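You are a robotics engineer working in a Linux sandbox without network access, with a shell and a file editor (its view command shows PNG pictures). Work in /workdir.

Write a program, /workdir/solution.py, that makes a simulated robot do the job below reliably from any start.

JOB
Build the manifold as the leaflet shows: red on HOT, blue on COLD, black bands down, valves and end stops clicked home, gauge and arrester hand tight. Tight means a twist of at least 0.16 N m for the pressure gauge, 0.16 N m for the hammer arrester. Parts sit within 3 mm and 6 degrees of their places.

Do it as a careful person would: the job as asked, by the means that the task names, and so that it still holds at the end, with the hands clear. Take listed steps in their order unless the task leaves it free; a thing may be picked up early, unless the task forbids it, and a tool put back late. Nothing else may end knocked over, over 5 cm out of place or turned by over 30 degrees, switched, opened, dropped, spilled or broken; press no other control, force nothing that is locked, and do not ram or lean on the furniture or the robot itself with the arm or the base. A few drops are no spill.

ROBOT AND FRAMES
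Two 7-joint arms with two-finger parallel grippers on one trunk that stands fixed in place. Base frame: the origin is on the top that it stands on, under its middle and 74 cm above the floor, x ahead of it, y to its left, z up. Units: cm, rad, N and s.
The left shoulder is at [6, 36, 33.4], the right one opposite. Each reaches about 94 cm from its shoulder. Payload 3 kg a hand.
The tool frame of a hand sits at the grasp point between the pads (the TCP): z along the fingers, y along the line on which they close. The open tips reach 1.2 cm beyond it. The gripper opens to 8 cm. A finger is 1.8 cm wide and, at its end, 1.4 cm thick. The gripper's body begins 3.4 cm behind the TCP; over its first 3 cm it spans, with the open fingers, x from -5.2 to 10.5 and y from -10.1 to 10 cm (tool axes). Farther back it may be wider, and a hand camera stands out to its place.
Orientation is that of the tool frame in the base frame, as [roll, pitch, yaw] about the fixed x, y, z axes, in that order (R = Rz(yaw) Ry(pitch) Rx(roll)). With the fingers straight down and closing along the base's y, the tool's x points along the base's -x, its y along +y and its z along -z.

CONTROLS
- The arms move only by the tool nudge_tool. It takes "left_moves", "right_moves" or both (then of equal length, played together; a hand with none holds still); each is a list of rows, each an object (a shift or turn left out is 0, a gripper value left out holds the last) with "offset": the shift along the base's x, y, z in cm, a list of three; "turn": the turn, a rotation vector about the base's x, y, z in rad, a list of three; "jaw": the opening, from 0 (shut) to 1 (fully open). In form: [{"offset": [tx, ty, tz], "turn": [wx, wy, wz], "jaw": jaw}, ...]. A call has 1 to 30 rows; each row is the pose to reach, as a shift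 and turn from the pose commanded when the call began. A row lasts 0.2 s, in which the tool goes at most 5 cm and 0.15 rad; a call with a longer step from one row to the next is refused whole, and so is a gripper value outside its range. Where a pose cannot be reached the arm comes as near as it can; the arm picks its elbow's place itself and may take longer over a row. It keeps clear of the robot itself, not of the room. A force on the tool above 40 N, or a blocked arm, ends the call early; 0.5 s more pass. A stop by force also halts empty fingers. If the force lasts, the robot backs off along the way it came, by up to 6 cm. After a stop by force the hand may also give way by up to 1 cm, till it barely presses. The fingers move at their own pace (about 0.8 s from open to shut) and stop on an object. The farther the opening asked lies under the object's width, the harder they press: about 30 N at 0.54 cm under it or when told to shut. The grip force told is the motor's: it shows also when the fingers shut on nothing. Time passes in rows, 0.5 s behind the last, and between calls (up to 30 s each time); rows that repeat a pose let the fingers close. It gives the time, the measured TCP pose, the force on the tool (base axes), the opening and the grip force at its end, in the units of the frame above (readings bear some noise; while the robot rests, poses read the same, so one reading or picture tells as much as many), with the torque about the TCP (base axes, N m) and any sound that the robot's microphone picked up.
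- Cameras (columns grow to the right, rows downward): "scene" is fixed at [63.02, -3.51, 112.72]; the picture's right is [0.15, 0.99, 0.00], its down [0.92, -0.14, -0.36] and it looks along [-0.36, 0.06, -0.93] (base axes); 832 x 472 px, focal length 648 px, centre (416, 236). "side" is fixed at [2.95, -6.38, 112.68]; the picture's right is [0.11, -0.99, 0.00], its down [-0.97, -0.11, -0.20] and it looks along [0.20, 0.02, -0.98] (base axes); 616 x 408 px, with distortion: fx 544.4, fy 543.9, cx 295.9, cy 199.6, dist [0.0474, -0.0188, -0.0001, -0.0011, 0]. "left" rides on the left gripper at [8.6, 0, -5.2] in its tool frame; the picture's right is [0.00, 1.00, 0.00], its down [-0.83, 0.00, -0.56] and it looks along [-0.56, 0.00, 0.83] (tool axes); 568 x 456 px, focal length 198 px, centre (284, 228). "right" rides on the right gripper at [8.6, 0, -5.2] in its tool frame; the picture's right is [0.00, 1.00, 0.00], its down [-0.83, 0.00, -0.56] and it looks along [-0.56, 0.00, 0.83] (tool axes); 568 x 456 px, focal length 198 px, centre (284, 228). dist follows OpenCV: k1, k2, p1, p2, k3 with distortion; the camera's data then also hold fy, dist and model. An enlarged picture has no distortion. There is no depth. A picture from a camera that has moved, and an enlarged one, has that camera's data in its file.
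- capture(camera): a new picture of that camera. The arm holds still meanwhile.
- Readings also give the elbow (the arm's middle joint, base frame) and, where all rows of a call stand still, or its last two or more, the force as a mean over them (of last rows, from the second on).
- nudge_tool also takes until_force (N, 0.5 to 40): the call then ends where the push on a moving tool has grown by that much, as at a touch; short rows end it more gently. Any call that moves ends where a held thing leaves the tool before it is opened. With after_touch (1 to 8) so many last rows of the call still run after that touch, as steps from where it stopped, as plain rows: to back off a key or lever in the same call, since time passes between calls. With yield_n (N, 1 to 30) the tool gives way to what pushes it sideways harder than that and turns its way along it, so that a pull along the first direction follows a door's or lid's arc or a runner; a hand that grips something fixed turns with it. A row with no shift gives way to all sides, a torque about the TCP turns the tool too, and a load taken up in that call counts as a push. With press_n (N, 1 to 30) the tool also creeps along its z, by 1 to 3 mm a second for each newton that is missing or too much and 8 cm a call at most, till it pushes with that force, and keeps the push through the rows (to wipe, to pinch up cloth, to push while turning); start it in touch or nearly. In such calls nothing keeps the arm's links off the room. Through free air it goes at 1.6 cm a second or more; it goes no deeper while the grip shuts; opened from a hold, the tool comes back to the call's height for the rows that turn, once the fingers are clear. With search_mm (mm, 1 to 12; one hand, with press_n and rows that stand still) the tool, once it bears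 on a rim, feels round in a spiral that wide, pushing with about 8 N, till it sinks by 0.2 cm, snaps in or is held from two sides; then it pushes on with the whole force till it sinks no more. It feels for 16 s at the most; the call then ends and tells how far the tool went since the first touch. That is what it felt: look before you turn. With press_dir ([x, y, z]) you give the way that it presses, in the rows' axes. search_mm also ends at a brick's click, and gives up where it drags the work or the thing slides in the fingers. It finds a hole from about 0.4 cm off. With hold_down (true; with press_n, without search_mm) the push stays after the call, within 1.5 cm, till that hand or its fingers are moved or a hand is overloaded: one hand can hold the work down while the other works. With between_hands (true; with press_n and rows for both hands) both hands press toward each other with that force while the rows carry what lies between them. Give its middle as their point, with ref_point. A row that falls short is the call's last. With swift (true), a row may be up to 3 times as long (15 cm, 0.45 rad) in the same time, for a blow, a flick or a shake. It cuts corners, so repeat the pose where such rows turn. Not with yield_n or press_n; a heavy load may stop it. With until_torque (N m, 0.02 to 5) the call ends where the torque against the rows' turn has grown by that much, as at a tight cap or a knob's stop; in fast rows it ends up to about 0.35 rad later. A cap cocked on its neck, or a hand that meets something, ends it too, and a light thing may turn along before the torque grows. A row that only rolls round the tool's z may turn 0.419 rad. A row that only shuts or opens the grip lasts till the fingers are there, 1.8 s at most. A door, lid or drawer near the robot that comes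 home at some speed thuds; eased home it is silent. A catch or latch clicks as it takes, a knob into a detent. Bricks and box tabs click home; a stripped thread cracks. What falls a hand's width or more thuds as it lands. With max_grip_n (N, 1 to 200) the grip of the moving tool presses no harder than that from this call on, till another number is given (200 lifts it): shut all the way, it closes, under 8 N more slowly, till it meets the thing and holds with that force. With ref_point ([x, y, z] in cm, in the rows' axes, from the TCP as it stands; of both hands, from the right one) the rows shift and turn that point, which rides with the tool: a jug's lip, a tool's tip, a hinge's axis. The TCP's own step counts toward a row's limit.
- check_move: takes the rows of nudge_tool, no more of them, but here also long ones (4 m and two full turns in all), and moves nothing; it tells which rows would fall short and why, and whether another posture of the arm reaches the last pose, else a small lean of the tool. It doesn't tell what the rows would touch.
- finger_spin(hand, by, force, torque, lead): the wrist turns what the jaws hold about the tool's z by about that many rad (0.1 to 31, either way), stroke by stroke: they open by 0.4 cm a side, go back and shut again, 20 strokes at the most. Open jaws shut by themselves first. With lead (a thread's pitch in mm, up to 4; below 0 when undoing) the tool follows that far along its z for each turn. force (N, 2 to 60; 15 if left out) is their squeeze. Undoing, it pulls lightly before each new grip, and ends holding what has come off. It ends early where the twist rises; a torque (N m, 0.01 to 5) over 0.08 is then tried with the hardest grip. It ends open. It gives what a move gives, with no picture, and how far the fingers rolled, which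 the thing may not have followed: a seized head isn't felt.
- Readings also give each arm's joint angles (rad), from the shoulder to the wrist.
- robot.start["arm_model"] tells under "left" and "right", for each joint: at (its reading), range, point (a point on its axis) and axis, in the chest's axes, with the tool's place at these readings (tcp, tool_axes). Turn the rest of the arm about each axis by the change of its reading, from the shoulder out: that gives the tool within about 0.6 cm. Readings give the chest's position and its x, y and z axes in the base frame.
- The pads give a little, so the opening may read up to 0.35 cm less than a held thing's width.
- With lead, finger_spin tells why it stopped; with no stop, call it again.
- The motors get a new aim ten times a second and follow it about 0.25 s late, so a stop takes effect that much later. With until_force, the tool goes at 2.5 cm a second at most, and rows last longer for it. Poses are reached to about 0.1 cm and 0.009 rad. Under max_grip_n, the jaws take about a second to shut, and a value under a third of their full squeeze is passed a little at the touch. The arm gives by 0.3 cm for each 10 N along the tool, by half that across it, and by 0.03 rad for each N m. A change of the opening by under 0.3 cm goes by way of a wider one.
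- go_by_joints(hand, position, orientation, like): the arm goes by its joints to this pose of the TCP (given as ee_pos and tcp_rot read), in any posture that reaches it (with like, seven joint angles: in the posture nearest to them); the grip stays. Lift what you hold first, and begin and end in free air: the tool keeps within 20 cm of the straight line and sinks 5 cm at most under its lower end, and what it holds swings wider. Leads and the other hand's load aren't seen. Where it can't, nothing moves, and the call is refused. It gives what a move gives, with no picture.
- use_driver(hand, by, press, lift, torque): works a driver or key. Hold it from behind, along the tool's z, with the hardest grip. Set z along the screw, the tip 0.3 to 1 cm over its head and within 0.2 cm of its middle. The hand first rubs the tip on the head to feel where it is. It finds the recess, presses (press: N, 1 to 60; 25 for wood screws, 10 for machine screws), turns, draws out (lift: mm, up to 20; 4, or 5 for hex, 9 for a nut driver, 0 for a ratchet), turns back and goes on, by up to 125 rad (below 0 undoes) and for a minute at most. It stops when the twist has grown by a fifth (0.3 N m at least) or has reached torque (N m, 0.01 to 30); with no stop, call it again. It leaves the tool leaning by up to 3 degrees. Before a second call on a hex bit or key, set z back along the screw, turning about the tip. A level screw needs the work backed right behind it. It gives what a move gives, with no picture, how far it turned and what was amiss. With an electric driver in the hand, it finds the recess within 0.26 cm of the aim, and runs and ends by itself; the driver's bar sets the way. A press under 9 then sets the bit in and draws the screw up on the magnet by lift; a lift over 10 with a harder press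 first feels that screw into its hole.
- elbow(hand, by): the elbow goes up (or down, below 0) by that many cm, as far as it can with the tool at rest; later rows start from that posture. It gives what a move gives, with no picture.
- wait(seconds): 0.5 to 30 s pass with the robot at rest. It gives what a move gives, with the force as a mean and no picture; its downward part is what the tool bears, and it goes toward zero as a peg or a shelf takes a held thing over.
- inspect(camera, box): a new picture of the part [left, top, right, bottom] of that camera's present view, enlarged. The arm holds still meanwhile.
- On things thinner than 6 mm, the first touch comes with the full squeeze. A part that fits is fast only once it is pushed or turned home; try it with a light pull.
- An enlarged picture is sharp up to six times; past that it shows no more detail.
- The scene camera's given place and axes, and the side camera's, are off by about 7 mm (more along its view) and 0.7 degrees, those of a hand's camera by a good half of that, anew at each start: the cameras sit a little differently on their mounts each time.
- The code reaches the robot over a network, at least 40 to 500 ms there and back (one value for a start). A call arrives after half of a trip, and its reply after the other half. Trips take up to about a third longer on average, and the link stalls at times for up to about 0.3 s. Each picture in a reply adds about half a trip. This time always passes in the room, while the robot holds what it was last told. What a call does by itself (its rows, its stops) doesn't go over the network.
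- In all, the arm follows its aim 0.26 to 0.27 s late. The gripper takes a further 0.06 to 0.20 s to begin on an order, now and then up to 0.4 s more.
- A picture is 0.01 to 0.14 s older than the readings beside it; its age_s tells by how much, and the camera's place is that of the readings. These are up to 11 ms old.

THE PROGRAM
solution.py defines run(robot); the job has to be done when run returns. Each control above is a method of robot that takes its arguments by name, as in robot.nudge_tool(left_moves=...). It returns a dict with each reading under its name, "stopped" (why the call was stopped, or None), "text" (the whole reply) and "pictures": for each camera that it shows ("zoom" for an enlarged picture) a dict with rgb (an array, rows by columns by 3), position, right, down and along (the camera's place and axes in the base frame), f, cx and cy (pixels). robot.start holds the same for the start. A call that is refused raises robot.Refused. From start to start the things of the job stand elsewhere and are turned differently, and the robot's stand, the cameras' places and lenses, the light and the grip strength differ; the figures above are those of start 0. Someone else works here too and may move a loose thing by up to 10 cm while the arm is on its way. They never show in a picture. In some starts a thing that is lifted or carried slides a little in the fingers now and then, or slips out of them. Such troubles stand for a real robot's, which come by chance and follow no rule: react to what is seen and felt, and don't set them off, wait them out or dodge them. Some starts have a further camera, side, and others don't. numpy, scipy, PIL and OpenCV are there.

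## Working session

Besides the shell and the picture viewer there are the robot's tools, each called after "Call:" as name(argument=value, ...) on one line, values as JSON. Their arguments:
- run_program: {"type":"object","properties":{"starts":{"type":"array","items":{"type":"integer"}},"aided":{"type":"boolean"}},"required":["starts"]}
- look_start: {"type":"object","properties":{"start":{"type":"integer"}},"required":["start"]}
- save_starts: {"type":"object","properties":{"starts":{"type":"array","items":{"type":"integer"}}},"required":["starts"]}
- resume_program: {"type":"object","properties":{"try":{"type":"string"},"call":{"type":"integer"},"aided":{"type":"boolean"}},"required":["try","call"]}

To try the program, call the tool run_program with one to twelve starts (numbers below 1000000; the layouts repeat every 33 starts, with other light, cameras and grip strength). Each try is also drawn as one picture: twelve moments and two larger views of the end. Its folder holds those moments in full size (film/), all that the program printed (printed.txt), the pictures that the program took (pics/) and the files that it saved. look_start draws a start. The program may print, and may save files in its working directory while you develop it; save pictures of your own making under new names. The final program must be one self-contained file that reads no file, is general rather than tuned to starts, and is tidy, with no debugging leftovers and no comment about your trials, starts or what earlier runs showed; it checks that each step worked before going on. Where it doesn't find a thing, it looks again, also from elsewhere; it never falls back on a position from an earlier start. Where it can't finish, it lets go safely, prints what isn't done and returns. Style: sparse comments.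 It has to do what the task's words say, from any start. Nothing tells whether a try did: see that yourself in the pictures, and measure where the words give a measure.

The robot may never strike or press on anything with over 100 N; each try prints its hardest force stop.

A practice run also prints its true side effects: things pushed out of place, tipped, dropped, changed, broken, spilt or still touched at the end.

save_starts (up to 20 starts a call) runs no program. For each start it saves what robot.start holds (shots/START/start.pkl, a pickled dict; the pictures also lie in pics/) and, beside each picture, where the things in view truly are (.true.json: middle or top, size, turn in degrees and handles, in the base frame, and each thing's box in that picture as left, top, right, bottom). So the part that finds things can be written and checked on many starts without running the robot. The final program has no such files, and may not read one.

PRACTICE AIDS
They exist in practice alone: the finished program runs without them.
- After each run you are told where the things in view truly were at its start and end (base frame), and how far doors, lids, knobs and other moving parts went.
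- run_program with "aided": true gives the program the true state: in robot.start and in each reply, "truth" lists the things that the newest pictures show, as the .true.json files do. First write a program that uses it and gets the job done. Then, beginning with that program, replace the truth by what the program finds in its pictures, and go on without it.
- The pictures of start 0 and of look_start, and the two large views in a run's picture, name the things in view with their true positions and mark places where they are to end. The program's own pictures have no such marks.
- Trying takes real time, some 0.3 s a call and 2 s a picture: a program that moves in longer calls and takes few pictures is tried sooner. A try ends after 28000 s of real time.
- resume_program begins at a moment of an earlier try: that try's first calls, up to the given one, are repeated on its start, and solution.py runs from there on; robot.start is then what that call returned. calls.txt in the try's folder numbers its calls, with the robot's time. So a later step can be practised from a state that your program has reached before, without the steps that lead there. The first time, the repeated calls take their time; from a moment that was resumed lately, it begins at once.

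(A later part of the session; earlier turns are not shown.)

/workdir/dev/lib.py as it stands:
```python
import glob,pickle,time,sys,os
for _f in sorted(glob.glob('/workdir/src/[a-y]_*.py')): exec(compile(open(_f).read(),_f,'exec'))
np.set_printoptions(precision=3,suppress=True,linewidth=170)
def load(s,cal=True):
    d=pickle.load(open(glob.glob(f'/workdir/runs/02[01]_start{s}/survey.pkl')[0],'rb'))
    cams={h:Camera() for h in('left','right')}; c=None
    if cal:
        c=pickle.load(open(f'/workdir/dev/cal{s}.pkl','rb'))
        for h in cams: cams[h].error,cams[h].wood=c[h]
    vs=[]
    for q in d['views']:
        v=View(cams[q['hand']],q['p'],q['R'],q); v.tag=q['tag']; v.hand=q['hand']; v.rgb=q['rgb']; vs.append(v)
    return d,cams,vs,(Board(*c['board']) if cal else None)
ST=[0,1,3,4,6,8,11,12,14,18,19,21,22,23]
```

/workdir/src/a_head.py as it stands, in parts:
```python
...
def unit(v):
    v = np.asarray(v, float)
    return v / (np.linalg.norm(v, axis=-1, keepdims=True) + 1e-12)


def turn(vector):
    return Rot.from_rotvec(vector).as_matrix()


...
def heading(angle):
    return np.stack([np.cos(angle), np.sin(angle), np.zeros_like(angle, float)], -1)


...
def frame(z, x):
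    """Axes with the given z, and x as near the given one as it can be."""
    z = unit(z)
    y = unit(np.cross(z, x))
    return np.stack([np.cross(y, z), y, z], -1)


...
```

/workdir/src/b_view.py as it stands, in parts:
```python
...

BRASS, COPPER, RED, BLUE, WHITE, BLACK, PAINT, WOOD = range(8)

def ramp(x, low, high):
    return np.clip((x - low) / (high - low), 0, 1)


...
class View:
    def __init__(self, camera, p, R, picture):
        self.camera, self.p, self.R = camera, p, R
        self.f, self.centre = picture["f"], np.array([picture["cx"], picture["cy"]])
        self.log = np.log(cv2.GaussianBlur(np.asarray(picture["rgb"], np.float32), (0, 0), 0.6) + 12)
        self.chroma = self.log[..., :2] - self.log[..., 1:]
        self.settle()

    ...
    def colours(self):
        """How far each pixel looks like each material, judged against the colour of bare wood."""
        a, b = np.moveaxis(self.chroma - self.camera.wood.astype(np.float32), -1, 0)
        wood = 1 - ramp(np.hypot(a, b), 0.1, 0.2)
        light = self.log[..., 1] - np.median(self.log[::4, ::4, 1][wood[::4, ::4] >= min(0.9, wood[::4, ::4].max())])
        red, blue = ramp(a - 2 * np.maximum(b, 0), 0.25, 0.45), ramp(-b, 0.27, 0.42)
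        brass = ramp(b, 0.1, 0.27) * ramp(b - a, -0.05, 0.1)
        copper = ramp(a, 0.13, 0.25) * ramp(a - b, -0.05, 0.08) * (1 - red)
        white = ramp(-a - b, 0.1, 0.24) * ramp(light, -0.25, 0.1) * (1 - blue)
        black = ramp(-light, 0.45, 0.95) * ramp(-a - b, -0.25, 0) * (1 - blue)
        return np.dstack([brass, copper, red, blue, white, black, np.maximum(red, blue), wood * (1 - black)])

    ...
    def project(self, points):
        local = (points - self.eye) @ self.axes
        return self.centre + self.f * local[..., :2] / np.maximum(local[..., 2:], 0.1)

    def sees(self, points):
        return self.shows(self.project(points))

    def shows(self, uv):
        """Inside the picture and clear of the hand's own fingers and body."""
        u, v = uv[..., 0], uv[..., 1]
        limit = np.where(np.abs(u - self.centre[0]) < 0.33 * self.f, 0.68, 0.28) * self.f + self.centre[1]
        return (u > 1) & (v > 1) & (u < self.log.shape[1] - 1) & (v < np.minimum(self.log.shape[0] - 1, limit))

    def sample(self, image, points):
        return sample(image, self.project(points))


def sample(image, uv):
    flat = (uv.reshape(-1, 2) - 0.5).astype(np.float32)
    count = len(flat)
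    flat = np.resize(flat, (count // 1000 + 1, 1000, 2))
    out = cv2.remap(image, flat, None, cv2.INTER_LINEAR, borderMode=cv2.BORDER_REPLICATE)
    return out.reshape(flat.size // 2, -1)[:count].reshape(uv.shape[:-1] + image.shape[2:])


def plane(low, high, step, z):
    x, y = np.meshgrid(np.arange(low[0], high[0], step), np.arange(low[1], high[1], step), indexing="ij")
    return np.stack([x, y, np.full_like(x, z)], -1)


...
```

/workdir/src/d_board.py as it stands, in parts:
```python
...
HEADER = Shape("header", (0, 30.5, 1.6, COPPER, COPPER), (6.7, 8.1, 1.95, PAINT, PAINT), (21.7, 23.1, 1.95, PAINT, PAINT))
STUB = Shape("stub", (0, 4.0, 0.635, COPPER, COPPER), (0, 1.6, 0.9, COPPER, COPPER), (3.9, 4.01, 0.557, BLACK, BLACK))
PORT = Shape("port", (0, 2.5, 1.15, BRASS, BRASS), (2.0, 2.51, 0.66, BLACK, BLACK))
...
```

```bash
cd /workdir
cat > src/c_parts.py <<'E'
# ---------------------------------------------------------------- the parts


class Shape:
    """A stack of cylinders (from, to, radius, side colour, end colour) along z, measured from the foot."""

    def __init__(self, name, *stack, sunk=0.0):
        self.name, self.stack, self.sunk = name, np.array(stack, float), sunk
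        self.length, self.radius = self.stack[:, 1].max(), self.stack[:, 2].max()

    def cast(self, origins, rays):
        """How far each ray goes till it meets the shape, and the colour there (WOOD where it passes by)."""
        low, high, r, side, end = self.stack.T
        origins, rays = np.broadcast_arrays(origins, rays + 1e-9)
        flat = (rays[:, :2] ** 2).sum(1, keepdims=True)
        nearest = -(rays[:, :2] * origins[:, :2]).sum(1, keepdims=True) / flat
        square = r ** 2 - ((origins[:, :2] + nearest * rays[:, :2]) ** 2).sum(1, keepdims=True)
        half = np.sqrt(np.maximum(square, 0) / flat)
        ends = (np.stack([low, high])[:, None] - origins[:, 2:]) / rays[:, 2:]
        enter = np.maximum(nearest - half, ends.min(0))
        enter[(square < 0) | (enter > np.minimum(nearest + half, ends.max(0)))] = np.inf
        colour = np.where(nearest - half > ends.min(0), side, end)[np.arange(len(rays)), enter.argmin(1)]
        return enter.min(1), np.where(np.isinf(enter.min(1)), WOOD, colour).astype(int)

    @cached_property
    def looks(self):
        """Seen from each of TILTS: points spread over the shape and around it, their colours, and its area."""
        step, reach = 0.08, np.hypot(self.length / 2, self.radius) + 0.6
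        grid = plane((-reach, -self.radius - 0.6), (reach, self.radius + 0.6), step, 20.0)
        points, colours, areas = [], [], []
        for tilt in TILTS:
            R = turn([0, tilt, 0])
            origins = grid.reshape(-1, 3) @ R.T
            depth, colour = self.cast(origins + UP * self.length / 2, -R[:, 2])
            gap, nearest = ndi.distance_transform_edt(np.isinf(depth).reshape(grid.shape[:2]), step, return_indices=True)
            nearest = np.ravel_multi_index(nearest, gap.shape).ravel()
            picks = np.r_[spread(gap == 0, INSIDE), spread((gap > 0.2) & (gap < 0.55), AROUND)]
            points.append(origins[picks] - depth[nearest[picks], None] * R[:, 2])
            colours.append(colour[nearest[picks]])
            areas.append((gap == 0).sum() * step ** 2)
        return np.float32(points), np.array(colours), np.array(areas)


def spread(mask, count):
    """Flat indices of so many cells, evenly over the mask."""
    fractions = np.outer(np.arange(60 * count), [0.7548777, 0.5698403]) % 1
    cells = np.ravel_multi_index((fractions * mask.shape).astype(int).T, mask.shape)
    return np.resize(cells[mask.ravel()[cells]], count)


TILTS, INSIDE, AROUND = np.linspace(0, np.pi, 25), 110, 40
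THREAD = [(0, 1.1, 0.66, BRASS, BRASS), (1.1, 1.9, 0.93, BRASS, BRASS)]
GAUGE = Shape("gauge", *THREAD, (1.9, 3.0, 0.5, BRASS, BRASS), (3.0, 5.39, 2.5, BLACK, BLACK), (5.0, 5.4, 2.2, WHITE, WHITE),
              sunk=1.9)
ARRESTER = Shape("arrester", *THREAD, (1.9, 2.4, 1.0, COPPER, COPPER), (2.4, 9.2, 1.4, COPPER, COPPER),
                 (9.2, 9.65, 1.17, COPPER, COPPER), (9.65, 9.95, 0.7, COPPER, COPPER), sunk=1.9)
VALVE = Shape("valve", (0, 0.2, 1.2, WHITE, WHITE), (0.2, 2.1, 1.35, BRASS, BRASS), (0.6, 1.5, 1.42, PAINT, PAINT),
              (2.1, 4.1, 1.4, BRASS, BRASS), (4.1, 5.75, 1.17, BRASS, BRASS), (5.75, 6.0, 1.08, WHITE, WHITE),
              (-0.01, 6.01, 0.62, BORE, BORE))
RISER = Shape("riser", (0, 7.8, 0.635, PAINT, PAINT), (2.0, 2.6, 0.645, BLACK, BLACK), sunk=1.9)
STOP = Shape("end stop", (0, 0.25, 1.05, WHITE, WHITE), (0.25, 2.3, 1.15, BRASS, BRASS), (2.3, 2.5, 1.05, BRASS, BRASS),
             (-0.01, 1.0, 0.62, BORE, BORE))
SHAPES = (GAUGE, ARRESTER, VALVE, RISER, STOP)
HANDLE = np.array([[x, y, z] for x in (2.1, 2.4) for y in np.linspace(-1.35, 1.35, 10) for z in (2.85, 3.1, 3.35)])


@dataclass(eq=False)
class Part:
    """A shape at its foot p, with axes R: z along it, and for a valve x towards the handle."""
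    shape: Shape
    p: np.ndarray
    R: np.ndarray
    colour: int = None
    match: float = 0.0

    def at(self, height):
        return self.p + self.R[:, 2] * height

    @property
    def middle(self):
        return self.at(self.shape.length / 2)

    @property
    def upright(self):
        return self.R[2, 2] > 0.97

    def hulls(self, grow=0.0):
        """Its convex pieces, each as points around it."""
        spokes = heading(np.linspace(0, 2 * np.pi, 16, endpoint=False))
        pieces = [np.r_[spokes * (r + grow) + UP * (low - grow), spokes * (r + grow) + UP * (high + grow)]
                  for low, high, r in self.shape.stack[:, :3]]
        if self.shape is VALVE:
            pieces.append(box([1.0 - grow, -1.5 - grow, 2.6 - grow], [2.5 + grow, 1.5 + grow, 3.6 + grow]))
        return [self.p + piece @ self.R.T for piece in pieces]


def box(low, high):
    return np.array([[x, y, z] for x in (low[0], high[0]) for y in (low[1], high[1]) for z in (low[2], high[2])], float)


def cover(view, hulls):
    mask = np.zeros(view.log.shape[:2], np.uint8)
    for hull in hulls:
        if ((hull - view.eye) @ view.axes[:, 2]).min() > 1:
            cv2.fillConvexPoly(mask, cv2.convexHull(np.rint(view.project(hull) - 0.5).astype(np.int32)), 1)
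    return mask > 0


# What a pixel that looks like each material (columns) says for a surface of each material (rows).
WORTH = np.float32([[1.0, 0.4, 0.0, 0.0, 0.5, 0.3, -0.8],
                    [0.0, 1.0, 0.2, -0.8, 0.2, 0.0, -0.8],
                    [-0.3, 0.1, 1.0, -0.8, -0.3, 0.0, -0.8],
                    [-0.3, -0.5, -0.8, 1.0, -0.3, 0.0, -0.8],
                    [0.1, -0.3, -0.3, -0.3, 1.0, 0.0, -0.5],
                    [0.0, -0.2, 0.0, 0.0, -0.2, 1.0, -0.6],
                    [-0.2, -0.1, 1.0, 1.0, -0.2, 0.0, -0.8],
                    [0.6, 0.3, 0.0, 0.0, 0.0, 1.0, -0.3]])


class Search:
    """Finds parts by trying poses of their shapes against the colours in several views."""

    def __init__(self, views, known=()):
        self.views, self.maps = views, []
        self.random = np.random.default_rng(0)
        for view in views:
            worth = view.colours @ WORTH.T
            worth[cover(view, known)] = 0
            self.maps.append(worth)

    def explain(self, part):
        for view, worth in zip(self.views, self.maps):
            mask = cover(view, part.hulls(0.1))
            worth[mask] = np.minimum(worth[mask], 0)

    def seeds(self, low, high):
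        found = []
        partness = [cv2.blur(np.maximum.reduce([m[..., k] for k in (BRASS, COPPER, PAINT, BLACK)]), (3, 3)) for m in self.maps]
        for z in (1.5, 2.8, 4.2, 5.8):
            grid = plane(low, high, 0.4, z).astype(np.float32)
            total, count = 0, 0
            for view, image in zip(self.views, partness):
                uv = view.project(grid)
                seen = view.shows(uv) * view.trust(grid)
                total, count = total + seen * sample(image, uv), count + seen
            score = ndi.gaussian_filter(total / (count + 0.2), 1.0)
            peaks = (score == ndi.maximum_filter(score, 5)) & (score > 0.25)
            found += zip(score[peaks], grid[peaks])
        kept = []
        for _, point in sorted(found, key=lambda entry: -entry[0]):
            if all(np.linalg.norm((point - other)[:2]) > 1.5 for other in kept):
                kept.append(point)
        return kept

    def best_views(self, point):
        trust = np.array([v.trust(point) * v.sees(point) for v in self.views])
        return [(k, trust[k]) for k in np.argsort(-trust)[:5] if trust[k] > 0.15 * trust.max()]

    def score(self, shape, middles, axes, chosen, only=None):
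        """For each pose, how well the pixels agree with the shape (-1 to 1), and the area that it shows."""
        points, colours, areas = shape.looks
        total, area, weights = 0, 0, 1e-6
        for k, trust in chosen:
            view, worth = self.views[k], self.maps[k]
            towards = unit(view.eye - middles)
            tilt = np.rint(np.arccos((towards * axes).sum(1).clip(-1, 1)) / TILTS[1]).astype(int)
            uv = view.project(points[tilt] @ np.float32(frame(axes, towards)).transpose(0, 2, 1) + np.float32(middles)[:, None])
            u, v = uv[..., 0].astype(int).clip(0, worth.shape[1] - 1), uv[..., 1].astype(int).clip(0, worth.shape[0] - 1)
            says = worth[v, u, colours[tilt]] * view.shows(uv)
            counts = (points[tilt, :, 2] > shape.sunk - shape.length / 2) | (says > 0)
            counts &= True if only is None else colours[tilt] == only
            inside = (says * counts)[:, :INSIDE].sum(1) / (counts[:, :INSIDE].sum(1) + 1e-6)
            total += trust * (inside - 0.6 * np.maximum(says[:, INSIDE:], 0).mean(1))
            area, weights = area + trust * areas[tilt], weights + trust
        return total / weights, area / weights

    def try_shape(self, shape, seed, chosen):
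        """The best standing, upside-down or lying pose of the shape near the seed."""
        rng, best = self.random, []
        for rise, count in ((1, 80), (-1, 40), (0, 300)):
            axes = heading(rng.uniform(0, 7, count)) * (1 - abs(rise)) + UP * rise
            middles = seed + rng.normal(0, 0.4 * shape.radius + 0.2, (count, 3))
            middles += axes * rng.uniform(-0.4, 0.4, (count, 1)) * shape.length
            rest = shape.length / 2 if rise else shape.radius
            middles[:, 2] = rest + rng.choice([0, 0.9, 0.9, 0.9, 2.8], count)
            for step, needed in ((0.4, -0.3), (0.3, 0.0), (0.2, 0.1), (0.12, 0.15), (0.07, 0.2), (0, 1)):
                match = self.score(shape, middles, axes, chosen)[0]
                top = np.argsort(-match)[:5]
                if match.max() < needed:
                    break
                picks = np.r_[top, np.repeat(top, [16, 8, 5, 3, 3])]
                jitter = rng.normal(0, step, (2, len(picks), 3)) * (np.arange(len(picks)) >= 5)[:, None]
                middles = middles[picks] + jitter[0]
                axes = unit(axes[picks] + jitter[1] * (1 - abs(rise)) * 2 / shape.length)
                middles[:, 2] = middles[:, 2].clip(rest - 0.3, rest + 3.2)
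            p, R = middles[top[0]] - axes[top[0]] * shape.length / 2, frame(axes[top[0]], [0.8, 0.6, 0.013])
            best.append((match[top[0]] + 0.03 * (rise > 0), Part(shape, p, R)))
        return max(best, key=lambda entry: entry[0])[1]

    def merit(self, part):
        chosen = self.best_views(part.middle)
        if not chosen:
            return 0.0
        pose = part.shape, part.middle[None], part.R[None, :, 2], chosen
        (part.match,), (area,) = self.score(*pose)
        telling = {VALVE: PAINT, GAUGE: BLACK}.get(part.shape)
        if part.match < 0.25 or (telling and self.score(*pose, only=telling)[0][0] < 0):
            return 0.0
        return (part.match - 0.15) * area

    def dress(self, part):
        """Settles a part's colour, and where a valve's handle points."""
        views = [(self.views[k], trust) for k, trust in self.best_views(part.middle)]
        if part.shape is VALVE:
            rolls = part.R @ turn(np.outer(np.arange(0, 2 * np.pi, 0.01), UP))
            points = part.p + HANDLE @ rolls.transpose(0, 2, 1)
        elif part.shape is RISER:
            rolls, points = [part.R], part.at(np.linspace(3, 7.5, 20)[None, :, None])
        else:
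            return
        seen = sum(trust * view.sample(view.colours[..., RED:BLUE + 1], points) * view.sees(points)[..., None] for view, trust in views)
        seen = ndi.gaussian_filter1d(seen.mean(1), 8, axis=0, mode="wrap")
        roll, colour = np.unravel_index(seen.argmax(), seen.shape)
        part.R, part.colour = rolls[roll], RED + int(colour)

    def parts(self, seeds, shapes=SHAPES):
        pool = []
        for seed in seeds:
            chosen = self.best_views(seed)
            if len(chosen) < min(2, len(self.views)):
                continue
            around = seed + box([-0.6] * 3, [0.6] * 3)
            seen = np.mean([self.views[k].sample(self.views[k].colours, around).mean(0) for k, _ in chosen], 0)
            clues = {GAUGE: seen[BLACK] + seen[WHITE], ARRESTER: seen[COPPER], VALVE: seen[BRASS], RISER: seen[RED] + seen[BLUE],
                     STOP: seen[BRASS]}
            pool += [self.try_shape(shape, seed, chosen) for shape in shapes if clues[shape] > 0.13]
        found = []
        while pool:
            merits = [self.merit(part) for part in pool]
            best = pool[int(np.argmax(merits))]
            if max(merits) <= 0:
                break
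            self.dress(best)
            self.explain(best)
            found.append(best)
            pool = [part for part, merit in zip(pool, merits) if merit > 0 and np.linalg.norm(part.middle - best.middle) > 1.6]
        return found


E
python3 - <<'E'
import re
p='/workdir/src/b_view.py'; s=open(p).read()
s=s.replace("BRASS, COPPER, RED, BLUE, WHITE, BLACK, PAINT, WOOD = range(8)","BRASS, COPPER, RED, BLUE, WHITE, BLACK, PAINT, BORE, WOOD = range(9)")
s=s.replace("""        black = ramp(-light, 0.45, 0.95) * ramp(-a - b, -0.25, 0) * (1 - blue)
        return np.dstack([brass, copper, red, blue, white, black, np.maximum(red, blue), wood * (1 - black)])""","""        black = np.maximum(ramp(-light, 0.1, 0.45) * ramp(-a - b, 0.15, 0.3), ramp(-light, 1.0, 1.3)) * (1 - blue)
        classes = np.dstack([brass, copper, red, blue, white, black])
        return np.dstack([classes, np.maximum(1 - classes.sum(-1), 0)])""")
s=s.replace("""        local = (points - self.eye) @ self.axes
        return self.centre + self.f * local[..., :2] / np.maximum(local[..., 2:], 0.1)
""","""        local = (points - self.eye.astype(points.dtype)) @ self.axes.astype(points.dtype)
        return self.centre + local[..., :2] * (self.f / np.maximum(local[..., 2:], 0.1))

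    def trust(self, points):
        \"\"\"High where the view is sharp and steep enough to tell what stands there.\"\"\"
        offset = self.eye - points
        distance = np.linalg.norm(offset, axis=-1)
        return np.minimum(self.f / distance / 10, 1) ** 2 * ramp(offset[..., 2] / distance, 0.2, 0.6)
""")
s=s.replace("""picture["f"], np.array([picture["cx"], picture["cy"]])""","""float(picture["f"]), np.float32([picture["cx"], picture["cy"]])""")
open(p,'w').write(s)
E
sed -i 's/(3.9, 4.01, 0.557, BLACK, BLACK)/(3.9, 4.01, 0.557, BORE, BORE)/' src/d_board.py
export MALLOC_MMAP_THRESHOLD_=1000000000 MALLOC_TRIM_THRESHOLD_=2000000000; time python3 dev/t_det.py 22 0 18
```

```text
22 65 27.2 8.5 {'gauge': 3, 'arrester': 1, 'valve': 5, 'riser': 7, 'end stop': 7} minmatch {'gau': (0.43), 'arr': (0.5), 'val': (0.37), 'ris': (0.26), 'end': (0.52)}
   BAD red riser pipe [ 45.  -34.5   4.8] [ 0.083 -0.043  2.3  ] 0 riser 2 [ 0.  0. -1.]
   BAD red riser pipe [ 37.5 -20.5   4.8] [-0.038  0.212  2.3  ] 0 riser 2 [ 0.  0. -1.]
   BAD red stop valve [36.379 38.483  3.9  ] [ 0.023  0.253 -0.571] 0 end stop None [ 0.  0. -1.]
   BAD push-fit end stop [ 24.4 -39.5   2.2] [ 0.011 -0.179 -0.375] 0 end stop None [0. 0. 1.]
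   BAD push-fit end stop [ 48.9 -13.2   2.2] [ 0.383 -0.218 -0.165] 0 end stop None [-0.235  0.828 -0.509]
   ? gauge [ 3.3 -0.1  3. ] [ 0.97 -0.16  0.19] 0.52
   ? gauge [31.9 49.2  2.8] [0.37 0.89 0.26] 0.43
   ? end stop [ 13.7 -16.9   1.1] [-0.99 -0.1  -0.12] 0.67
   ? end stop [ 49.3 -13.4   2. ] [-0.23  0.83 -0.51] 0.68
   ? valve [25.8 33.8  3.9] [0. 0. 1.] 0.41
   ? riser [ 45.1 -34.5   7.1] [ 0.  0. -1.] 0.66
   ? riser [ 37.5 -20.3   7.1] [ 0.  0. -1.] 0.72
   ? valve [31.5 32.   3.7] [0. 0. 1.] 0.37
   ? end stop [36.4 38.7  3.3] [ 0.  0. -1.] 0.52
   ? riser [37.2 36.8  6.9] [ 0.  0. -1.] 0.26
0 38 20.7 6.9 {'gauge': 5, 'arrester': 1, 'valve': 6, 'riser': 6, 'end stop': 7} minmatch {'gau': (0.31), 'arr': (0.58), 'val': (0.39), 'ris': (0.49), 'end': (0.26)}
   ? gauge [ 64.4 -49.9   5.7] [ 0.01 -0.98  0.2 ] 0.64
   ? gauge [36.  49.2  2.7] [0.19 0.95 0.23] 0.52
   ? arrester [50.6 38.7  7.5] [ 0.  0. -1.] 0.58
   ? gauge [51.6 50.   2.4] [-0.58  0.8   0.11] 0.5
   ? gauge [27.7 49.1  2.3] [0.58 0.8  0.16] 0.46
   ? gauge [32.2 48.8  3.4] [0.4  0.89 0.22] 0.31
   ? valve [31.5 32.   3.8] [0. 0. 1.] 0.39
   ? end stop [ 62.4 -43.8   3.3] [ 0.55 -0.51 -0.66] 0.26
18 44 3.8 5.6 {'gauge': 3, 'arrester': 1, 'valve': 5, 'riser': 6, 'end stop': 7} minmatch {'gau': (0.54), 'arr': (0.71), 'val': (0.44), 'ris': (0.53), 'end': (0.42)}
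   BAD red riser pipe [ 45.  -34.5   4.8] [ 0.123 -0.046  2.3  ] 0 riser 2 [ 0.  0. -1.]
   BAD blue riser pipe [ 45.  -27.5   4.8] [ 0.079 -0.011 -0.387] 0 riser 3 [0. 0. 1.]
   BAD blue riser pipe [ 45.  -20.5   4.8] [0.102 0.047 2.289] 0 riser 3 [ 0.  0. -1.]
   BAD blue riser pipe [ 37.5 -27.5   4.8] [0.008 0.01  2.292] 0 riser 3 [ 0.  0. -1.]
   BAD red riser pipe [ 37.5 -20.5   4.8] [-0.051  0.104  2.281] 0 riser 2 [ 0.  0. -1.]
   BAD blue stop valve [31.5 32.   3.9] [0.016 0.01  0.502] 0 end stop None [ 0.  0. -1.]
   BAD push-fit end stop [ 14.3 -21.6   1.2] [-0.157 -0.404 -0.108] 0 end stop None [-0.454  0.774 -0.441]
   BAD push-fit end stop [ 26.1 -41.2   2.2] [0.074 0.078 0.673] 0 end stop None [ 0.  0. -1.]
   BAD push-fit end stop [49.6 -6.   2.2] [-0.688 -0.241  0.524] 0 end stop None [ 0.902  0.264 -0.342]
   ? arrester [56.1 38.   1.2] [ 0.99 -0.01 -0.1 ] 0.71
   ? gauge [28.9 48.7  2.7] [-0.05  1.   -0.  ] 0.56
   ? gauge [36.2 49.   2.4] [-0.15  0.97  0.2 ] 0.54
   ? gauge [51.2 49.9  2.2] [0.05 0.95 0.31] 0.54
   ? end stop [48.9 -6.2  2.7] [ 0.9   0.26 -0.34] 0.69
   ? riser [ 45.1 -20.5   7.1] [ 0.  0. -1.] 0.78
   ? riser [ 37.5 -27.5   7.1] [ 0.  0. -1.] 0.81
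   ? valve [23.9 32.   3.7] [0. 0. 1.] 0.44
   ? riser [ 37.4 -20.4   7.1] [ 0.  0. -1.] 0.69
   ? riser [ 45.1 -34.5   7.1] [ 0.  0. -1.] 0.62
   ? end stop [ 26.2 -41.1   2.9] [ 0.  0. -1.] 0.53
   ? end stop [31.5 32.   4.4] [ 0.  0. -1.] 0.53
   ? end stop [ 14.1 -22.    1.1] [-0.45  0.77 -0.44] 0.42
real	1m27.123s
user	0m26.150s
sys	0m57.401s
```

```bash
cd /workdir; cat > src/b_view.py <<'E'
# ---------------------------------------------------------------- pictures

LENS_PLACE = np.array([8.6, 0.0, -5.15])
LENS_AXES = frame([-0.563, 0.0, 0.8265], [0.0, 1.0, 0.0])
BRASS, COPPER, RED, BLUE, WHITE, BLACK, PAINT, BORE, WOOD = range(9)


def ramp(x, low, high):
    return np.clip((x - low) / (high - low), 0, 1)


def chroma(rgb):
    log = np.log(np.float32(rgb) + 12)
    return log[..., :2] - log[..., 1:]


class Camera:
    """A hand camera: the error of its mount and the colour that it gives bare wood."""

    def __init__(self):
        self.error = np.zeros(6)
        self.wood = np.zeros(2)

    def place(self, p, R, error=None):
        error = self.error if error is None else error
        return p + R @ (LENS_PLACE + LENS_AXES @ error[:3]), R @ LENS_AXES @ turn(error[3:])


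class View:
    def __init__(self, camera, p, R, picture):
        self.camera, self.p, self.R = camera, p, R
        self.f, self.centre = float(picture["f"]), np.float32([picture["cx"], picture["cy"]])
        self.rgb = cv2.GaussianBlur(np.ascontiguousarray(picture["rgb"], np.uint8), (0, 0), 0.6)
        self.settle()

    def settle(self):
        self.eye, self.axes = self.camera.place(self.p, self.R)

    @cached_property
    def light(self):
        """How bright wood is in this picture."""
        pixels = self.rgb[::6, ::6].reshape(-1, 3)
        off = np.linalg.norm(chroma(pixels) - self.camera.wood, axis=1)
        return float(np.median(pixels[off <= max(0.12, np.quantile(off, 0.05)), 1]))

    def materials(self, rgb):
        """How far each pixel looks like brass, copper, red, blue, white, black, or none of them."""
        a, b = np.moveaxis(chroma(rgb) - np.float32(self.camera.wood), -1, 0)
        light = np.log((np.float32(rgb[..., 1]) + 12) / (self.light + 12))
        red, blue = ramp(a - 2 * np.maximum(b, 0), 0.25, 0.45), ramp(-b, 0.27, 0.42)
        brass = ramp(b, 0.1, 0.27) * ramp(b - a, -0.05, 0.1)
        copper = ramp(a, 0.13, 0.25) * ramp(a - b, -0.05, 0.08) * (1 - red)
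        white = ramp(-a - b, 0.1, 0.24) * ramp(light, -0.25, 0.1) * (1 - blue)
        black = np.maximum(ramp(-light, 0.1, 0.45) * ramp(-a - b, 0.15, 0.3), ramp(-light, 1.0, 1.3)) * (1 - blue)
        classes = [brass, copper, red, blue, white, black]
        return np.stack(classes + [np.maximum(1 - sum(classes), 0)], -1)

    def project(self, points):
        local = (points - self.eye.astype(points.dtype)) @ self.axes.astype(points.dtype)
        return self.centre + local[..., :2] * (self.f / np.maximum(local[..., 2:], 0.1))

    def trust(self, points):
        """High where the view is sharp and steep enough to tell what stands there."""
        offset = self.eye - points
        distance = np.linalg.norm(offset, axis=-1)
        return np.minimum(self.f / distance / 10, 1) ** 2 * ramp(offset[..., 2] / distance, 0.2, 0.6)

    def sees(self, points):
        return self.shows(self.project(points))

    def shows(self, uv):
        """Inside the picture and clear of the hand's own fingers and body."""
        u, v = uv[..., 0], uv[..., 1]
        limit = np.where(np.abs(u - self.centre[0]) < 0.33 * self.f, 0.68, 0.28) * self.f + self.centre[1]
        return (u > 1) & (v > 1) & (u < self.rgb.shape[1] - 1) & (v < np.minimum(self.rgb.shape[0] - 1, limit))

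    def pixels(self, points):
        return sample(self.rgb, self.project(points))

    def colours(self, points):
        return self.materials(self.pixels(points)) * self.sees(points)[..., None]


def sample(image, uv):
    flat = (uv.reshape(-1, 2) - 0.5).astype(np.float32)
    count = len(flat)
    flat = np.resize(flat, (count // 500 + 1, 500, 2))
    out = cv2.remap(image, flat, None, cv2.INTER_LINEAR, borderMode=cv2.BORDER_REPLICATE)
    return np.float32(out.reshape(flat.size // 2, -1)[:count]).reshape(uv.shape[:-1] + image.shape[2:])


def plane(low, high, step, z):
    x, y = np.meshgrid(np.arange(low[0], high[0], step), np.arange(low[1], high[1], step), indexing="ij")
    return np.stack([x, y, np.full_like(x, z)], -1)


def ring(inner, outer, step):
    x = np.arange(-int(outer / step), int(outer / step) + 1) * step
    r = np.hypot(*np.meshgrid(x, x))
    kernel = ((r >= inner) & (r <= outer)).astype(np.float32)
    return kernel / kernel.sum()


E
python3 - <<'E'
p='/workdir/src/c_parts.py'; s=open(p).read()
def rep(a,b):
    global s
    assert a in s,a
    s=s.replace(a,b)
rep("view.log.shape[:2]","view.rgb.shape[:2]")
rep("""            worth = view.colours @ WORTH.T
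""","""            worth = np.concatenate([np.int8(view.materials(rows) @ WORTH.T * 80) for rows in np.array_split(view.rgb, 12)])
""")
rep("""        partness = [cv2.blur(np.maximum.reduce([m[..., k] for k in (BRASS, COPPER, PAINT, BLACK)]), (3, 3)) for m in self.maps]
""","""        partness = [np.maximum.reduce([m[..., k] for k in (BRASS, COPPER, PAINT, BLACK)]).clip(0).view(np.uint8) for m in self.maps]
""")
rep("total + seen * sample(image, uv)","total + seen * sample(image, uv) / 80")
rep("(score > 0.25)","(score > 0.5)")
rep("says = worth[v, u, colours[tilt]] * view.shows(uv)","says = worth[v, u, colours[tilt]] * view.shows(uv) / 80")
rep("counts = (points[tilt, :, 2] > shape.sunk - shape.length / 2) | (says > 0)","counts = (points[tilt, :, 2] > shape.sunk - shape.length / 2) | (says > 0) | (axes[:, 2:] < 0.9)")
rep("""        for rise, count in ((1, 80), (-1, 40), (0, 300)):
""","""        for rise, count in ((1, 80), (0, 300)) + ((-1, 40),) * (shape.length < 3 * shape.radius + 2):
""")
rep("""                match = self.score(shape, middles, axes, chosen)[0]
                top = np.argsort(-match)[:5]
""","""                match, area = self.score(shape, middles, axes, chosen)
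                top = np.argsort(-match * area)[:5]
""")
rep("best.append((match[top[0]] + 0.03 * (rise > 0), Part(shape, p, R)))","best.append(((match[top[0]] + 0.04 * (rise > 0)) * area[top[0]], Part(shape, p, R)))")
rep("""        telling = {VALVE: PAINT, GAUGE: BLACK}.get(part.shape)
        if part.match < 0.25 or (telling and self.score(*pose, only=telling)[0][0] < 0):
            return 0.0
        return (part.match - 0.15) * area
""","""        telling = {VALVE: [WHITE], GAUGE: [BLACK, WHITE if part.R[2, 2] > -0.5 else BRASS]}.get(part.shape, [])
        if part.match < 0.28 or any(self.score(*pose, only=colour)[0][0] < 0.1 for colour in telling):
            return 0.0
        return (part.match - 0.1) * area
""")
rep("seen = sum(trust * view.sample(view.colours[..., RED:BLUE + 1], points) * view.sees(points)[..., None] for view, trust in views)","seen = sum(trust * view.colours(points)[..., RED:BLUE + 1] for view, trust in views)")
rep("np.mean([self.views[k].sample(self.views[k].colours, around).mean(0) for k, _ in chosen], 0)","np.mean([self.views[k].colours(around).mean(0) for k, _ in chosen], 0)")
open(p,'w').write(s)
E
sed -i 's/; v.rgb=q\[.rgb.\]//' dev/lib.py
unset MALLOC_MMAP_THRESHOLD_ MALLOC_TRIM_THRESHOLD_; time python3 dev/t_det.py 22 0 18
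```

```text
Traceback (most recent call last):
  File "/workdir/dev/t_det.py", line 11, in <module>
    t1=time.time(); ps=S.parts(sd)
                       ~~~~~~~^^^^
  File "/workdir/src/c_parts.py", line 236, in parts
    pool += [self.try_shape(shape, seed, chosen) for shape in shapes if clues[shape] > 0.13]
             ~~~~~~~~~~~~~~^^^^^^^^^^^^^^^^^^^^^
  File "/workdir/src/c_parts.py", line 180, in try_shape
    for rise, count in ((1, 80), (0, 300)) + ((-1, 40),) * (shape.length < 3 * shape.radius + 2):
                                             ~~~~~~~~~~~~^~~~~~~~~~~~~~~~~~~~~~~~~~~~~~~~~~~~~~~
TypeError: can't multiply sequence by non-int of type 'numpy.bool'

real	0m1.711s
user	0m1.721s
sys	0m0.153s
```

```bash
cd /workdir; python3 - <<'E'
p='/workdir/src/c_parts.py'; s=open(p).read()
s=s.replace("""        for rise, count in ((1, 80), (0, 300)) + ((-1, 40),) * (shape.length < 3 * shape.radius + 2):
""","""        for rise in (1, 0) if shape in (RISER, ARRESTER) else (1, 0, -1):
            count = 60 if rise else 300
""")
open(p,'w').write(s)
E
time python3 dev/t_det.py 22 0 18
```

```text
22 26 1.1 3.7 {'gauge': 0, 'arrester': 1, 'valve': 6, 'riser': 6, 'end stop': 6} minmatch {'gau': 9, 'arr': (0.49), 'val': (0.38), 'ris': (0.55), 'end': (0.62)}
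   BAD red riser pipe [ 45.  -34.5   4.8] [ 0.024  0.008 -0.397] 0 riser 2 [0. 0. 1.]
   BAD push-fit end stop [ 48.9 -13.2   2.2] [ 0.181  0.185 -0.545] 0 end stop None [0. 0. 1.]
   ? valve [31.6 25.   3.9] [0. 0. 1.] 0.45
   ? end stop [ 13.5 -16.9   1.2] [-1.   -0.01  0.  ] 0.62
   ? valve [25.8 33.7  3.9] [0. 0. 1.] 0.42
   ? valve [36.4 38.4  3.8] [0. 0. 1.] 0.42
   ? valve [31.6 32.   3.8] [0. 0. 1.] 0.38
0 33 2.4 4.4 {'gauge': 0, 'arrester': 1, 'valve': 6, 'riser': 6, 'end stop': 6} minmatch {'gau': 9, 'arr': (0.48), 'val': (0.39), 'ris': (0.5), 'end': (0.55)}
   BAD push-fit end stop [ 22.5 -27.5   2.2] [-0.08   0.039 -0.347] 0 end stop None [0. 0. 1.]
   ? valve [31.5 32.   3.7] [0. 0. 1.] 0.39
18 31 1.7 4.7 {'gauge': 0, 'arrester': 1, 'valve': 6, 'riser': 6, 'end stop': 6} minmatch {'gau': 9, 'arr': (0.71), 'val': (0.36), 'ris': (0.52), 'end': (0.39)}
   BAD push-fit end stop [ 26.1 -41.2   2.2] [ 0.037 -0.179 -0.402] 0 end stop None [0. 0. 1.]
   ? arrester [56.2 38.   1.1] [ 0.99 -0.03 -0.1 ] 0.71
   ? valve [23.9 32.   3.8] [0. 0. 1.] 0.44
   ? valve [31.6 31.9  3.9] [0. 0. 1.] 0.36
   ? end stop [ 14.1 -21.5   1. ] [-0.98  0.02  0.17] 0.39
real	0m25.459s
user	0m16.377s
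sys	0m4.249s
```

```bash
cd /workdir; cat > dev/t_cls.py <<'E'
exec(open('dev/lib.py').read())
pal=np.float32([[220,200,0],[200,100,30],[255,0,0],[0,0,255],[255,255,255],[0,0,0],[110,140,110]])
out=[]
for a in sys.argv[1:]:
    s,k=map(int,a.split(':')); d,cams,vs,b=load(s); v=[v for v in vs if v.tag=='zone'][k]
    out.append(np.vstack([v.rgb,(v.materials(v.rgb)@pal).clip(0,255).astype(np.uint8)]))
cv2.imwrite('v/a.png',np.hstack(out)[:,:,::-1])
E
python3 dev/t_cls.py 22:2 0:0 18:4
```

```text
(no output)
```

View /workdir/v/a.png

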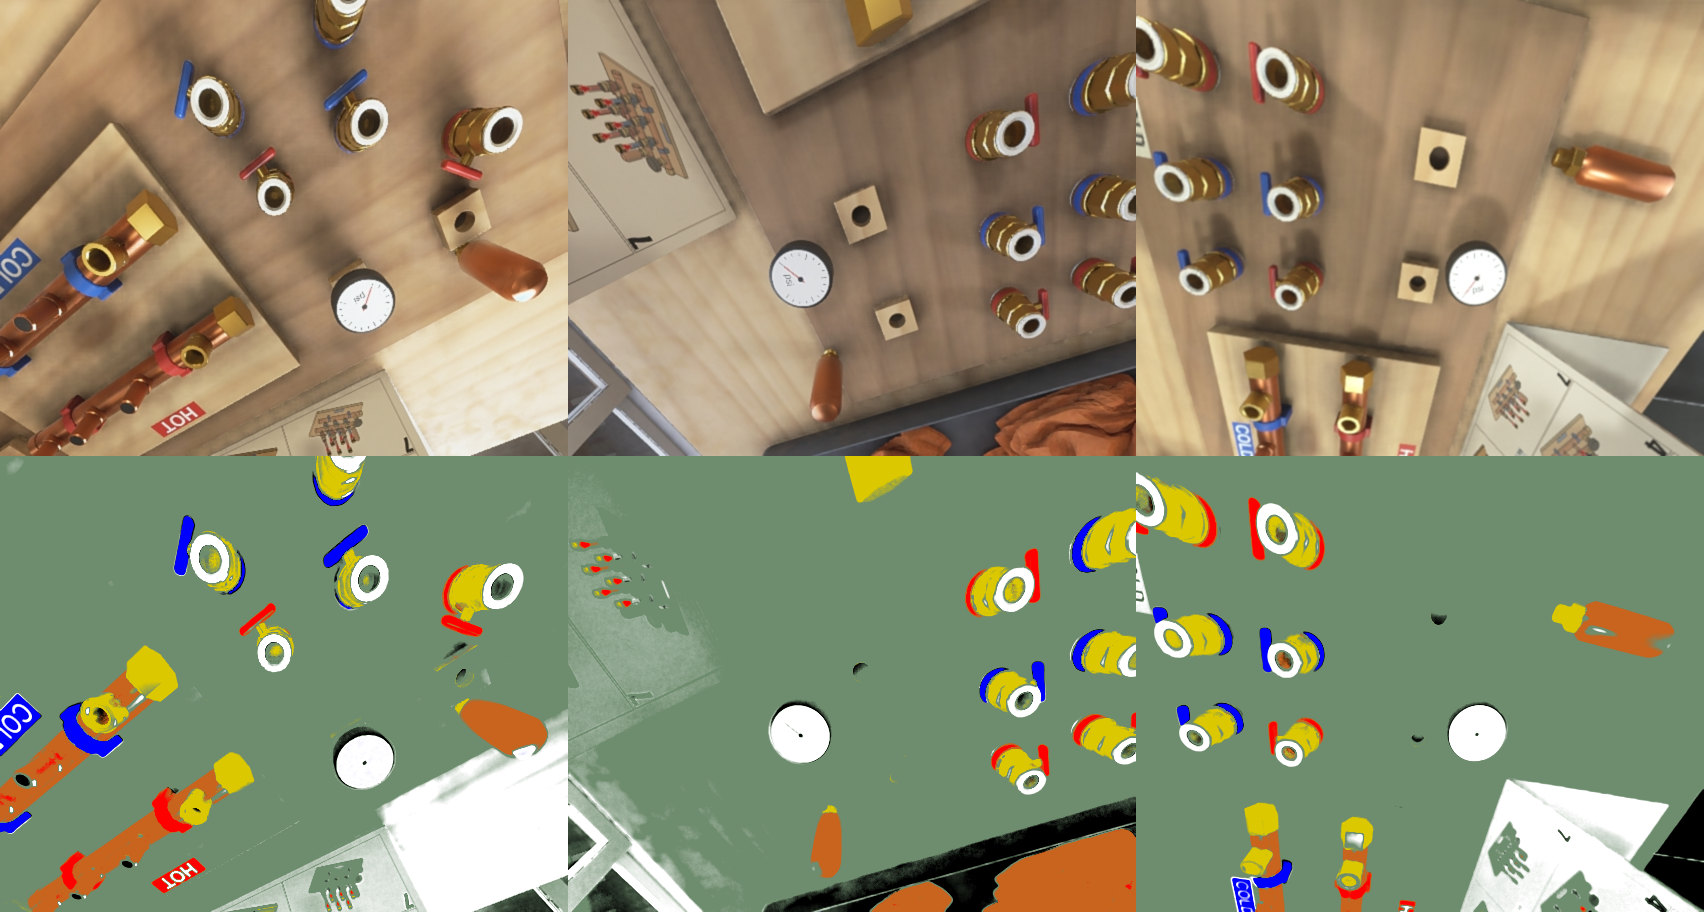

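```bash
cd /workdir; cat > dev/ed.py <<'E'
class Ed:
    def __init__(s,name):
        import glob
        s.p=glob.glob(f'/workdir/src/{name}*.py')[0]; s.s=open(s.p).read()
    def __call__(s,a,b,n=1):
        assert s.s.count(a)>=1,('MISSING',a)
        assert n==0 or s.s.count(a)==n,('COUNT',s.s.count(a),a)
        s.s=s.s.replace(a,b); open(s.p,'w').write(s.s)
    def between(s,a,b,new):
        i=s.s.index(a); j=s.s.index(b,i+len(a)) if b else len(s.s)
        s.s=s.s[:i]+new+s.s[j:]; open(s.p,'w').write(s.s)
E
python3 - <<'E'
exec(open('/workdir/dev/ed.py').read())
e=Ed('b_')
e("black = np.maximum(ramp(-light, 0.1, 0.45) * ramp(-a - b, 0.15, 0.3), ramp(-light, 1.0, 1.3)) * (1 - blue)",
  "black = ramp(-light - 1.2 * (a + b), 0.4, 0.8) * ramp(-light, 0.1, 0.3) * (1 - blue)")
e=Ed('c_')
e("for k in (BRASS, COPPER, PAINT, BLACK)]).clip(0)","for k in (BRASS, COPPER, PAINT, WHITE)]).clip(0)")
e("""            peaks = (score == ndi.maximum_filter(score, 5)) & (score > 0.5)
""","""            score -= 0.8 * ndi.gaussian_filter(score, 9.0)
            peaks = (score == ndi.maximum_filter(score, 5)) & (score > 0.3)
""")
e("return [(k, trust[k]) for k in","return [(k, trust[k], np.linalg.norm(self.views[k].eye - point)) for k in")
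e("        for k, trust in chosen:\n            view, worth","        for k, trust, distance in chosen:\n            view, worth")
e("area, weights = area + trust * areas[tilt], weights + trust","area, weights = area + trust * areas[tilt] * distance ** 2 / ((view.eye - middles) ** 2).sum(1), weights + trust")
e("for k, trust in self.best_views(part.middle)]","for k, trust, _ in self.best_views(part.middle)]")
e("for k, _ in chosen], 0)","for k, _, _ in chosen], 0)")
e("GAUGE: seen[BLACK] + seen[WHITE]","GAUGE: seen[BLACK] + seen[WHITE] - 0.3")
E
time python3 dev/t_det.py 2>&1 | grep -v '? valve .*\[0. 0. 1.\]'
```

```text
0 50 1.3 5.2 {'gauge': 1, 'arrester': 1, 'valve': 6, 'riser': 6, 'end stop': 6} minmatch {'gau': (0.77), 'arr': (0.48), 'val': (0.5), 'ris': (0.5), 'end': (0.55)}
1 49 1.6 6.2 {'gauge': 2, 'arrester': 1, 'valve': 6, 'riser': 7, 'end stop': 6} minmatch {'gau': (0.51), 'arr': (0.46), 'val': (0.37), 'ris': (0.3), 'end': (0.46)}
   ? gauge [ 3.7 -1.2  5. ] [ 0.98 -0.18 -0.13] 0.51
   ? riser [ 46.6 -49.4   2.2] [-0.03  0.99  0.11] 0.3
3 47 2.0 4.7 {'gauge': 0, 'arrester': 1, 'valve': 6, 'riser': 6, 'end stop': 6} minmatch {'gau': 9, 'arr': (0.6), 'val': (0.52), 'ris': (0.56), 'end': (0.47)}
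   ? end stop [ 19.5 -32.3   1.1] [-1.   -0.05 -0.07] 0.47
4 49 1.4 6.1 {'gauge': 2, 'arrester': 1, 'valve': 6, 'riser': 7, 'end stop': 6} minmatch {'gau': (0.45), 'arr': (0.61), 'val': (0.44), 'ris': (0.3), 'end': (0.58)}
   ? gauge [ 2.7 -1.1  3.2] [ 0.99 -0.13  0.05] 0.45
   ? end stop [ 18.4 -23.2   1.2] [-1.   -0.09  0.03] 0.66
   ? riser [ 47.7 -47.7   3.8] [ 0.    1.   -0.03] 0.3
6 58 1.0 4.9 {'gauge': 2, 'arrester': 1, 'valve': 6, 'riser': 6, 'end stop': 6} minmatch {'gau': (0.35), 'arr': (0.46), 'val': (0.47), 'ris': (0.55), 'end': (0.5)}
   BAD push-fit end stop [ 21.  -41.1   2.2] [-0.061 -0.255 -0.543] 0 end stop None [0. 0. 1.]
   ? gauge [ 3.3 -1.3  4.7] [ 0.97 -0.07 -0.21] 0.35
   ? end stop [ 13.9 -17.3   1.2] [-0.99  0.11 -0.02] 0.55
8 62 0.7 5.9 {'gauge': 2, 'arrester': 1, 'valve': 6, 'riser': 7, 'end stop': 6} minmatch {'gau': (0.3), 'arr': (0.55), 'val': (0.37), 'ris': (0.4), 'end': (0.64)}
   ? gauge [ 5.1 -0.   5. ] [ 1.   -0.05  0.03] 0.3
   ? riser [ 48.1 -48.3   2.1] [ 0.02  1.   -0.08] 0.4
11 43 0.8 6.1 {'gauge': 1, 'arrester': 1, 'valve': 6, 'riser': 6, 'end stop': 6} minmatch {'gau': (0.77), 'arr': (0.5), 'val': (0.49), 'ris': (0.58), 'end': (0.55)}
   BAD red stop valve [24.  39.   3.9] [0.093 0.021 0.359] 2 valve 2 [0. 0. 1.]
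   BAD blue stop valve [24.  32.   3.9] [ 0.093 -0.042  0.519] -3 valve 3 [0. 0. 1.]
12 57 1.2 7.3 {'gauge': 0, 'arrester': 1, 'valve': 6, 'riser': 6, 'end stop': 7} minmatch {'gau': 9, 'arr': (0.51), 'val': (0.43), 'ris': (0.6), 'end': (0.36)}
   ? end stop [50.9 20.2  1.8] [-0.94  0.04  0.34] 0.36
14 56 0.8 4.9 {'gauge': 3, 'arrester': 1, 'valve': 6, 'riser': 7, 'end stop': 6} minmatch {'gau': (0.33), 'arr': (0.48), 'val': (0.49), 'ris': (0.28), 'end': (0.59)}
   ? gauge [31.9 48.8  5.7] [ 0.  0. -1.] 0.35
   ? gauge [ 2.5 -0.2  3.5] [ 1.   -0.01 -0.07] 0.33
   ? riser [ 47.8 -50.4   3.8] [ 0.05  0.97 -0.23] 0.28
18 53 1.3 5.0 {'gauge': 1, 'arrester': 1, 'valve': 6, 'riser': 6, 'end stop': 6} minmatch {'gau': (0.74), 'arr': (0.7), 'val': (0.46), 'ris': (0.55), 'end': (0.43)}
   BAD push-fit end stop [49.6 -6.   2.2] [ 0.076  0.14  -0.401] 0 end stop None [0. 0. 1.]
   ? arrester [56.2 38.1  1.1] [ 0.99 -0.03 -0.1 ] 0.7
   ? end stop [ 14.1 -21.6   1.1] [-0.99 -0.08  0.08] 0.43
19 56 0.9 5.1 {'gauge': 2, 'arrester': 1, 'valve': 6, 'riser': 6, 'end stop': 6} minmatch {'gau': (0.54), 'arr': (0.58), 'val': (0.38), 'ris': (0.55), 'end': (0.49)}
   ? gauge [2.8 0.4 2.8] [ 0.97 -0.18  0.17] 0.54
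21 62 1.5 7.0 {'gauge': 2, 'arrester': 1, 'valve': 6, 'riser': 6, 'end stop': 6} minmatch {'gau': (0.55), 'arr': (0.63), 'val': (0.45), 'ris': (0.43), 'end': (0.42)}
   ? gauge [4.2 0.4 4.9] [ 0.99 -0.13 -0.04] 0.55
   ? riser [ 50.  -39.4   4.6] [0. 0. 1.] 0.43
   ? end stop [ 23.3 -29.8   2. ] [0. 0. 1.] 0.42
22 76 1.1 8.6 {'gauge': 2, 'arrester': 1, 'valve': 6, 'riser': 7, 'end stop': 6} minmatch {'gau': (0.51), 'arr': (0.5), 'val': (0.49), 'ris': (0.34), 'end': (0.62)}
   BAD push-fit end stop [ 24.4 -39.5   2.2] [ 0.031 -0.11  -0.345] 0 end stop None [0. 0. 1.]
   BAD push-fit end stop [ 48.9 -13.2   2.2] [ 0.046  0.188 -0.363] 0 end stop None [0. 0. 1.]
   ? gauge [ 3.1 -1.4  4.1] [ 0.99  0.11 -0.12] 0.51
   ? end stop [ 13.4 -16.9   0.9] [-1.   -0.06  0.02] 0.62
   ? riser [ 46.7 -48.3   1.7] [ 0.02 -1.   -0.09] 0.34
23 47 1.1 6.9 {'gauge': 2, 'arrester': 1, 'valve': 6, 'riser': 6, 'end stop': 6} minmatch {'gau': (0.4), 'arr': (0.57), 'val': (0.41), 'ris': (0.47), 'end': (0.58)}
   ? gauge [ 4.5 -0.6  5.4] [ 0.86 -0.46 -0.21] 0.4
real	1m49.278s
user	1m36.130s
sys	0m9.387s
```

```bash
cd /workdir; python3 dev/t_cls.py 3:0 3:4 12:0 12:4; python3 -c "
import cv2; a=cv2.imread('v/a.png'); cv2.imwrite('v/a.png',cv2.resize(a,None,fx=.7,fy=.7,interpolation=cv2.INTER_AREA))"
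```

```text
(no output)
```

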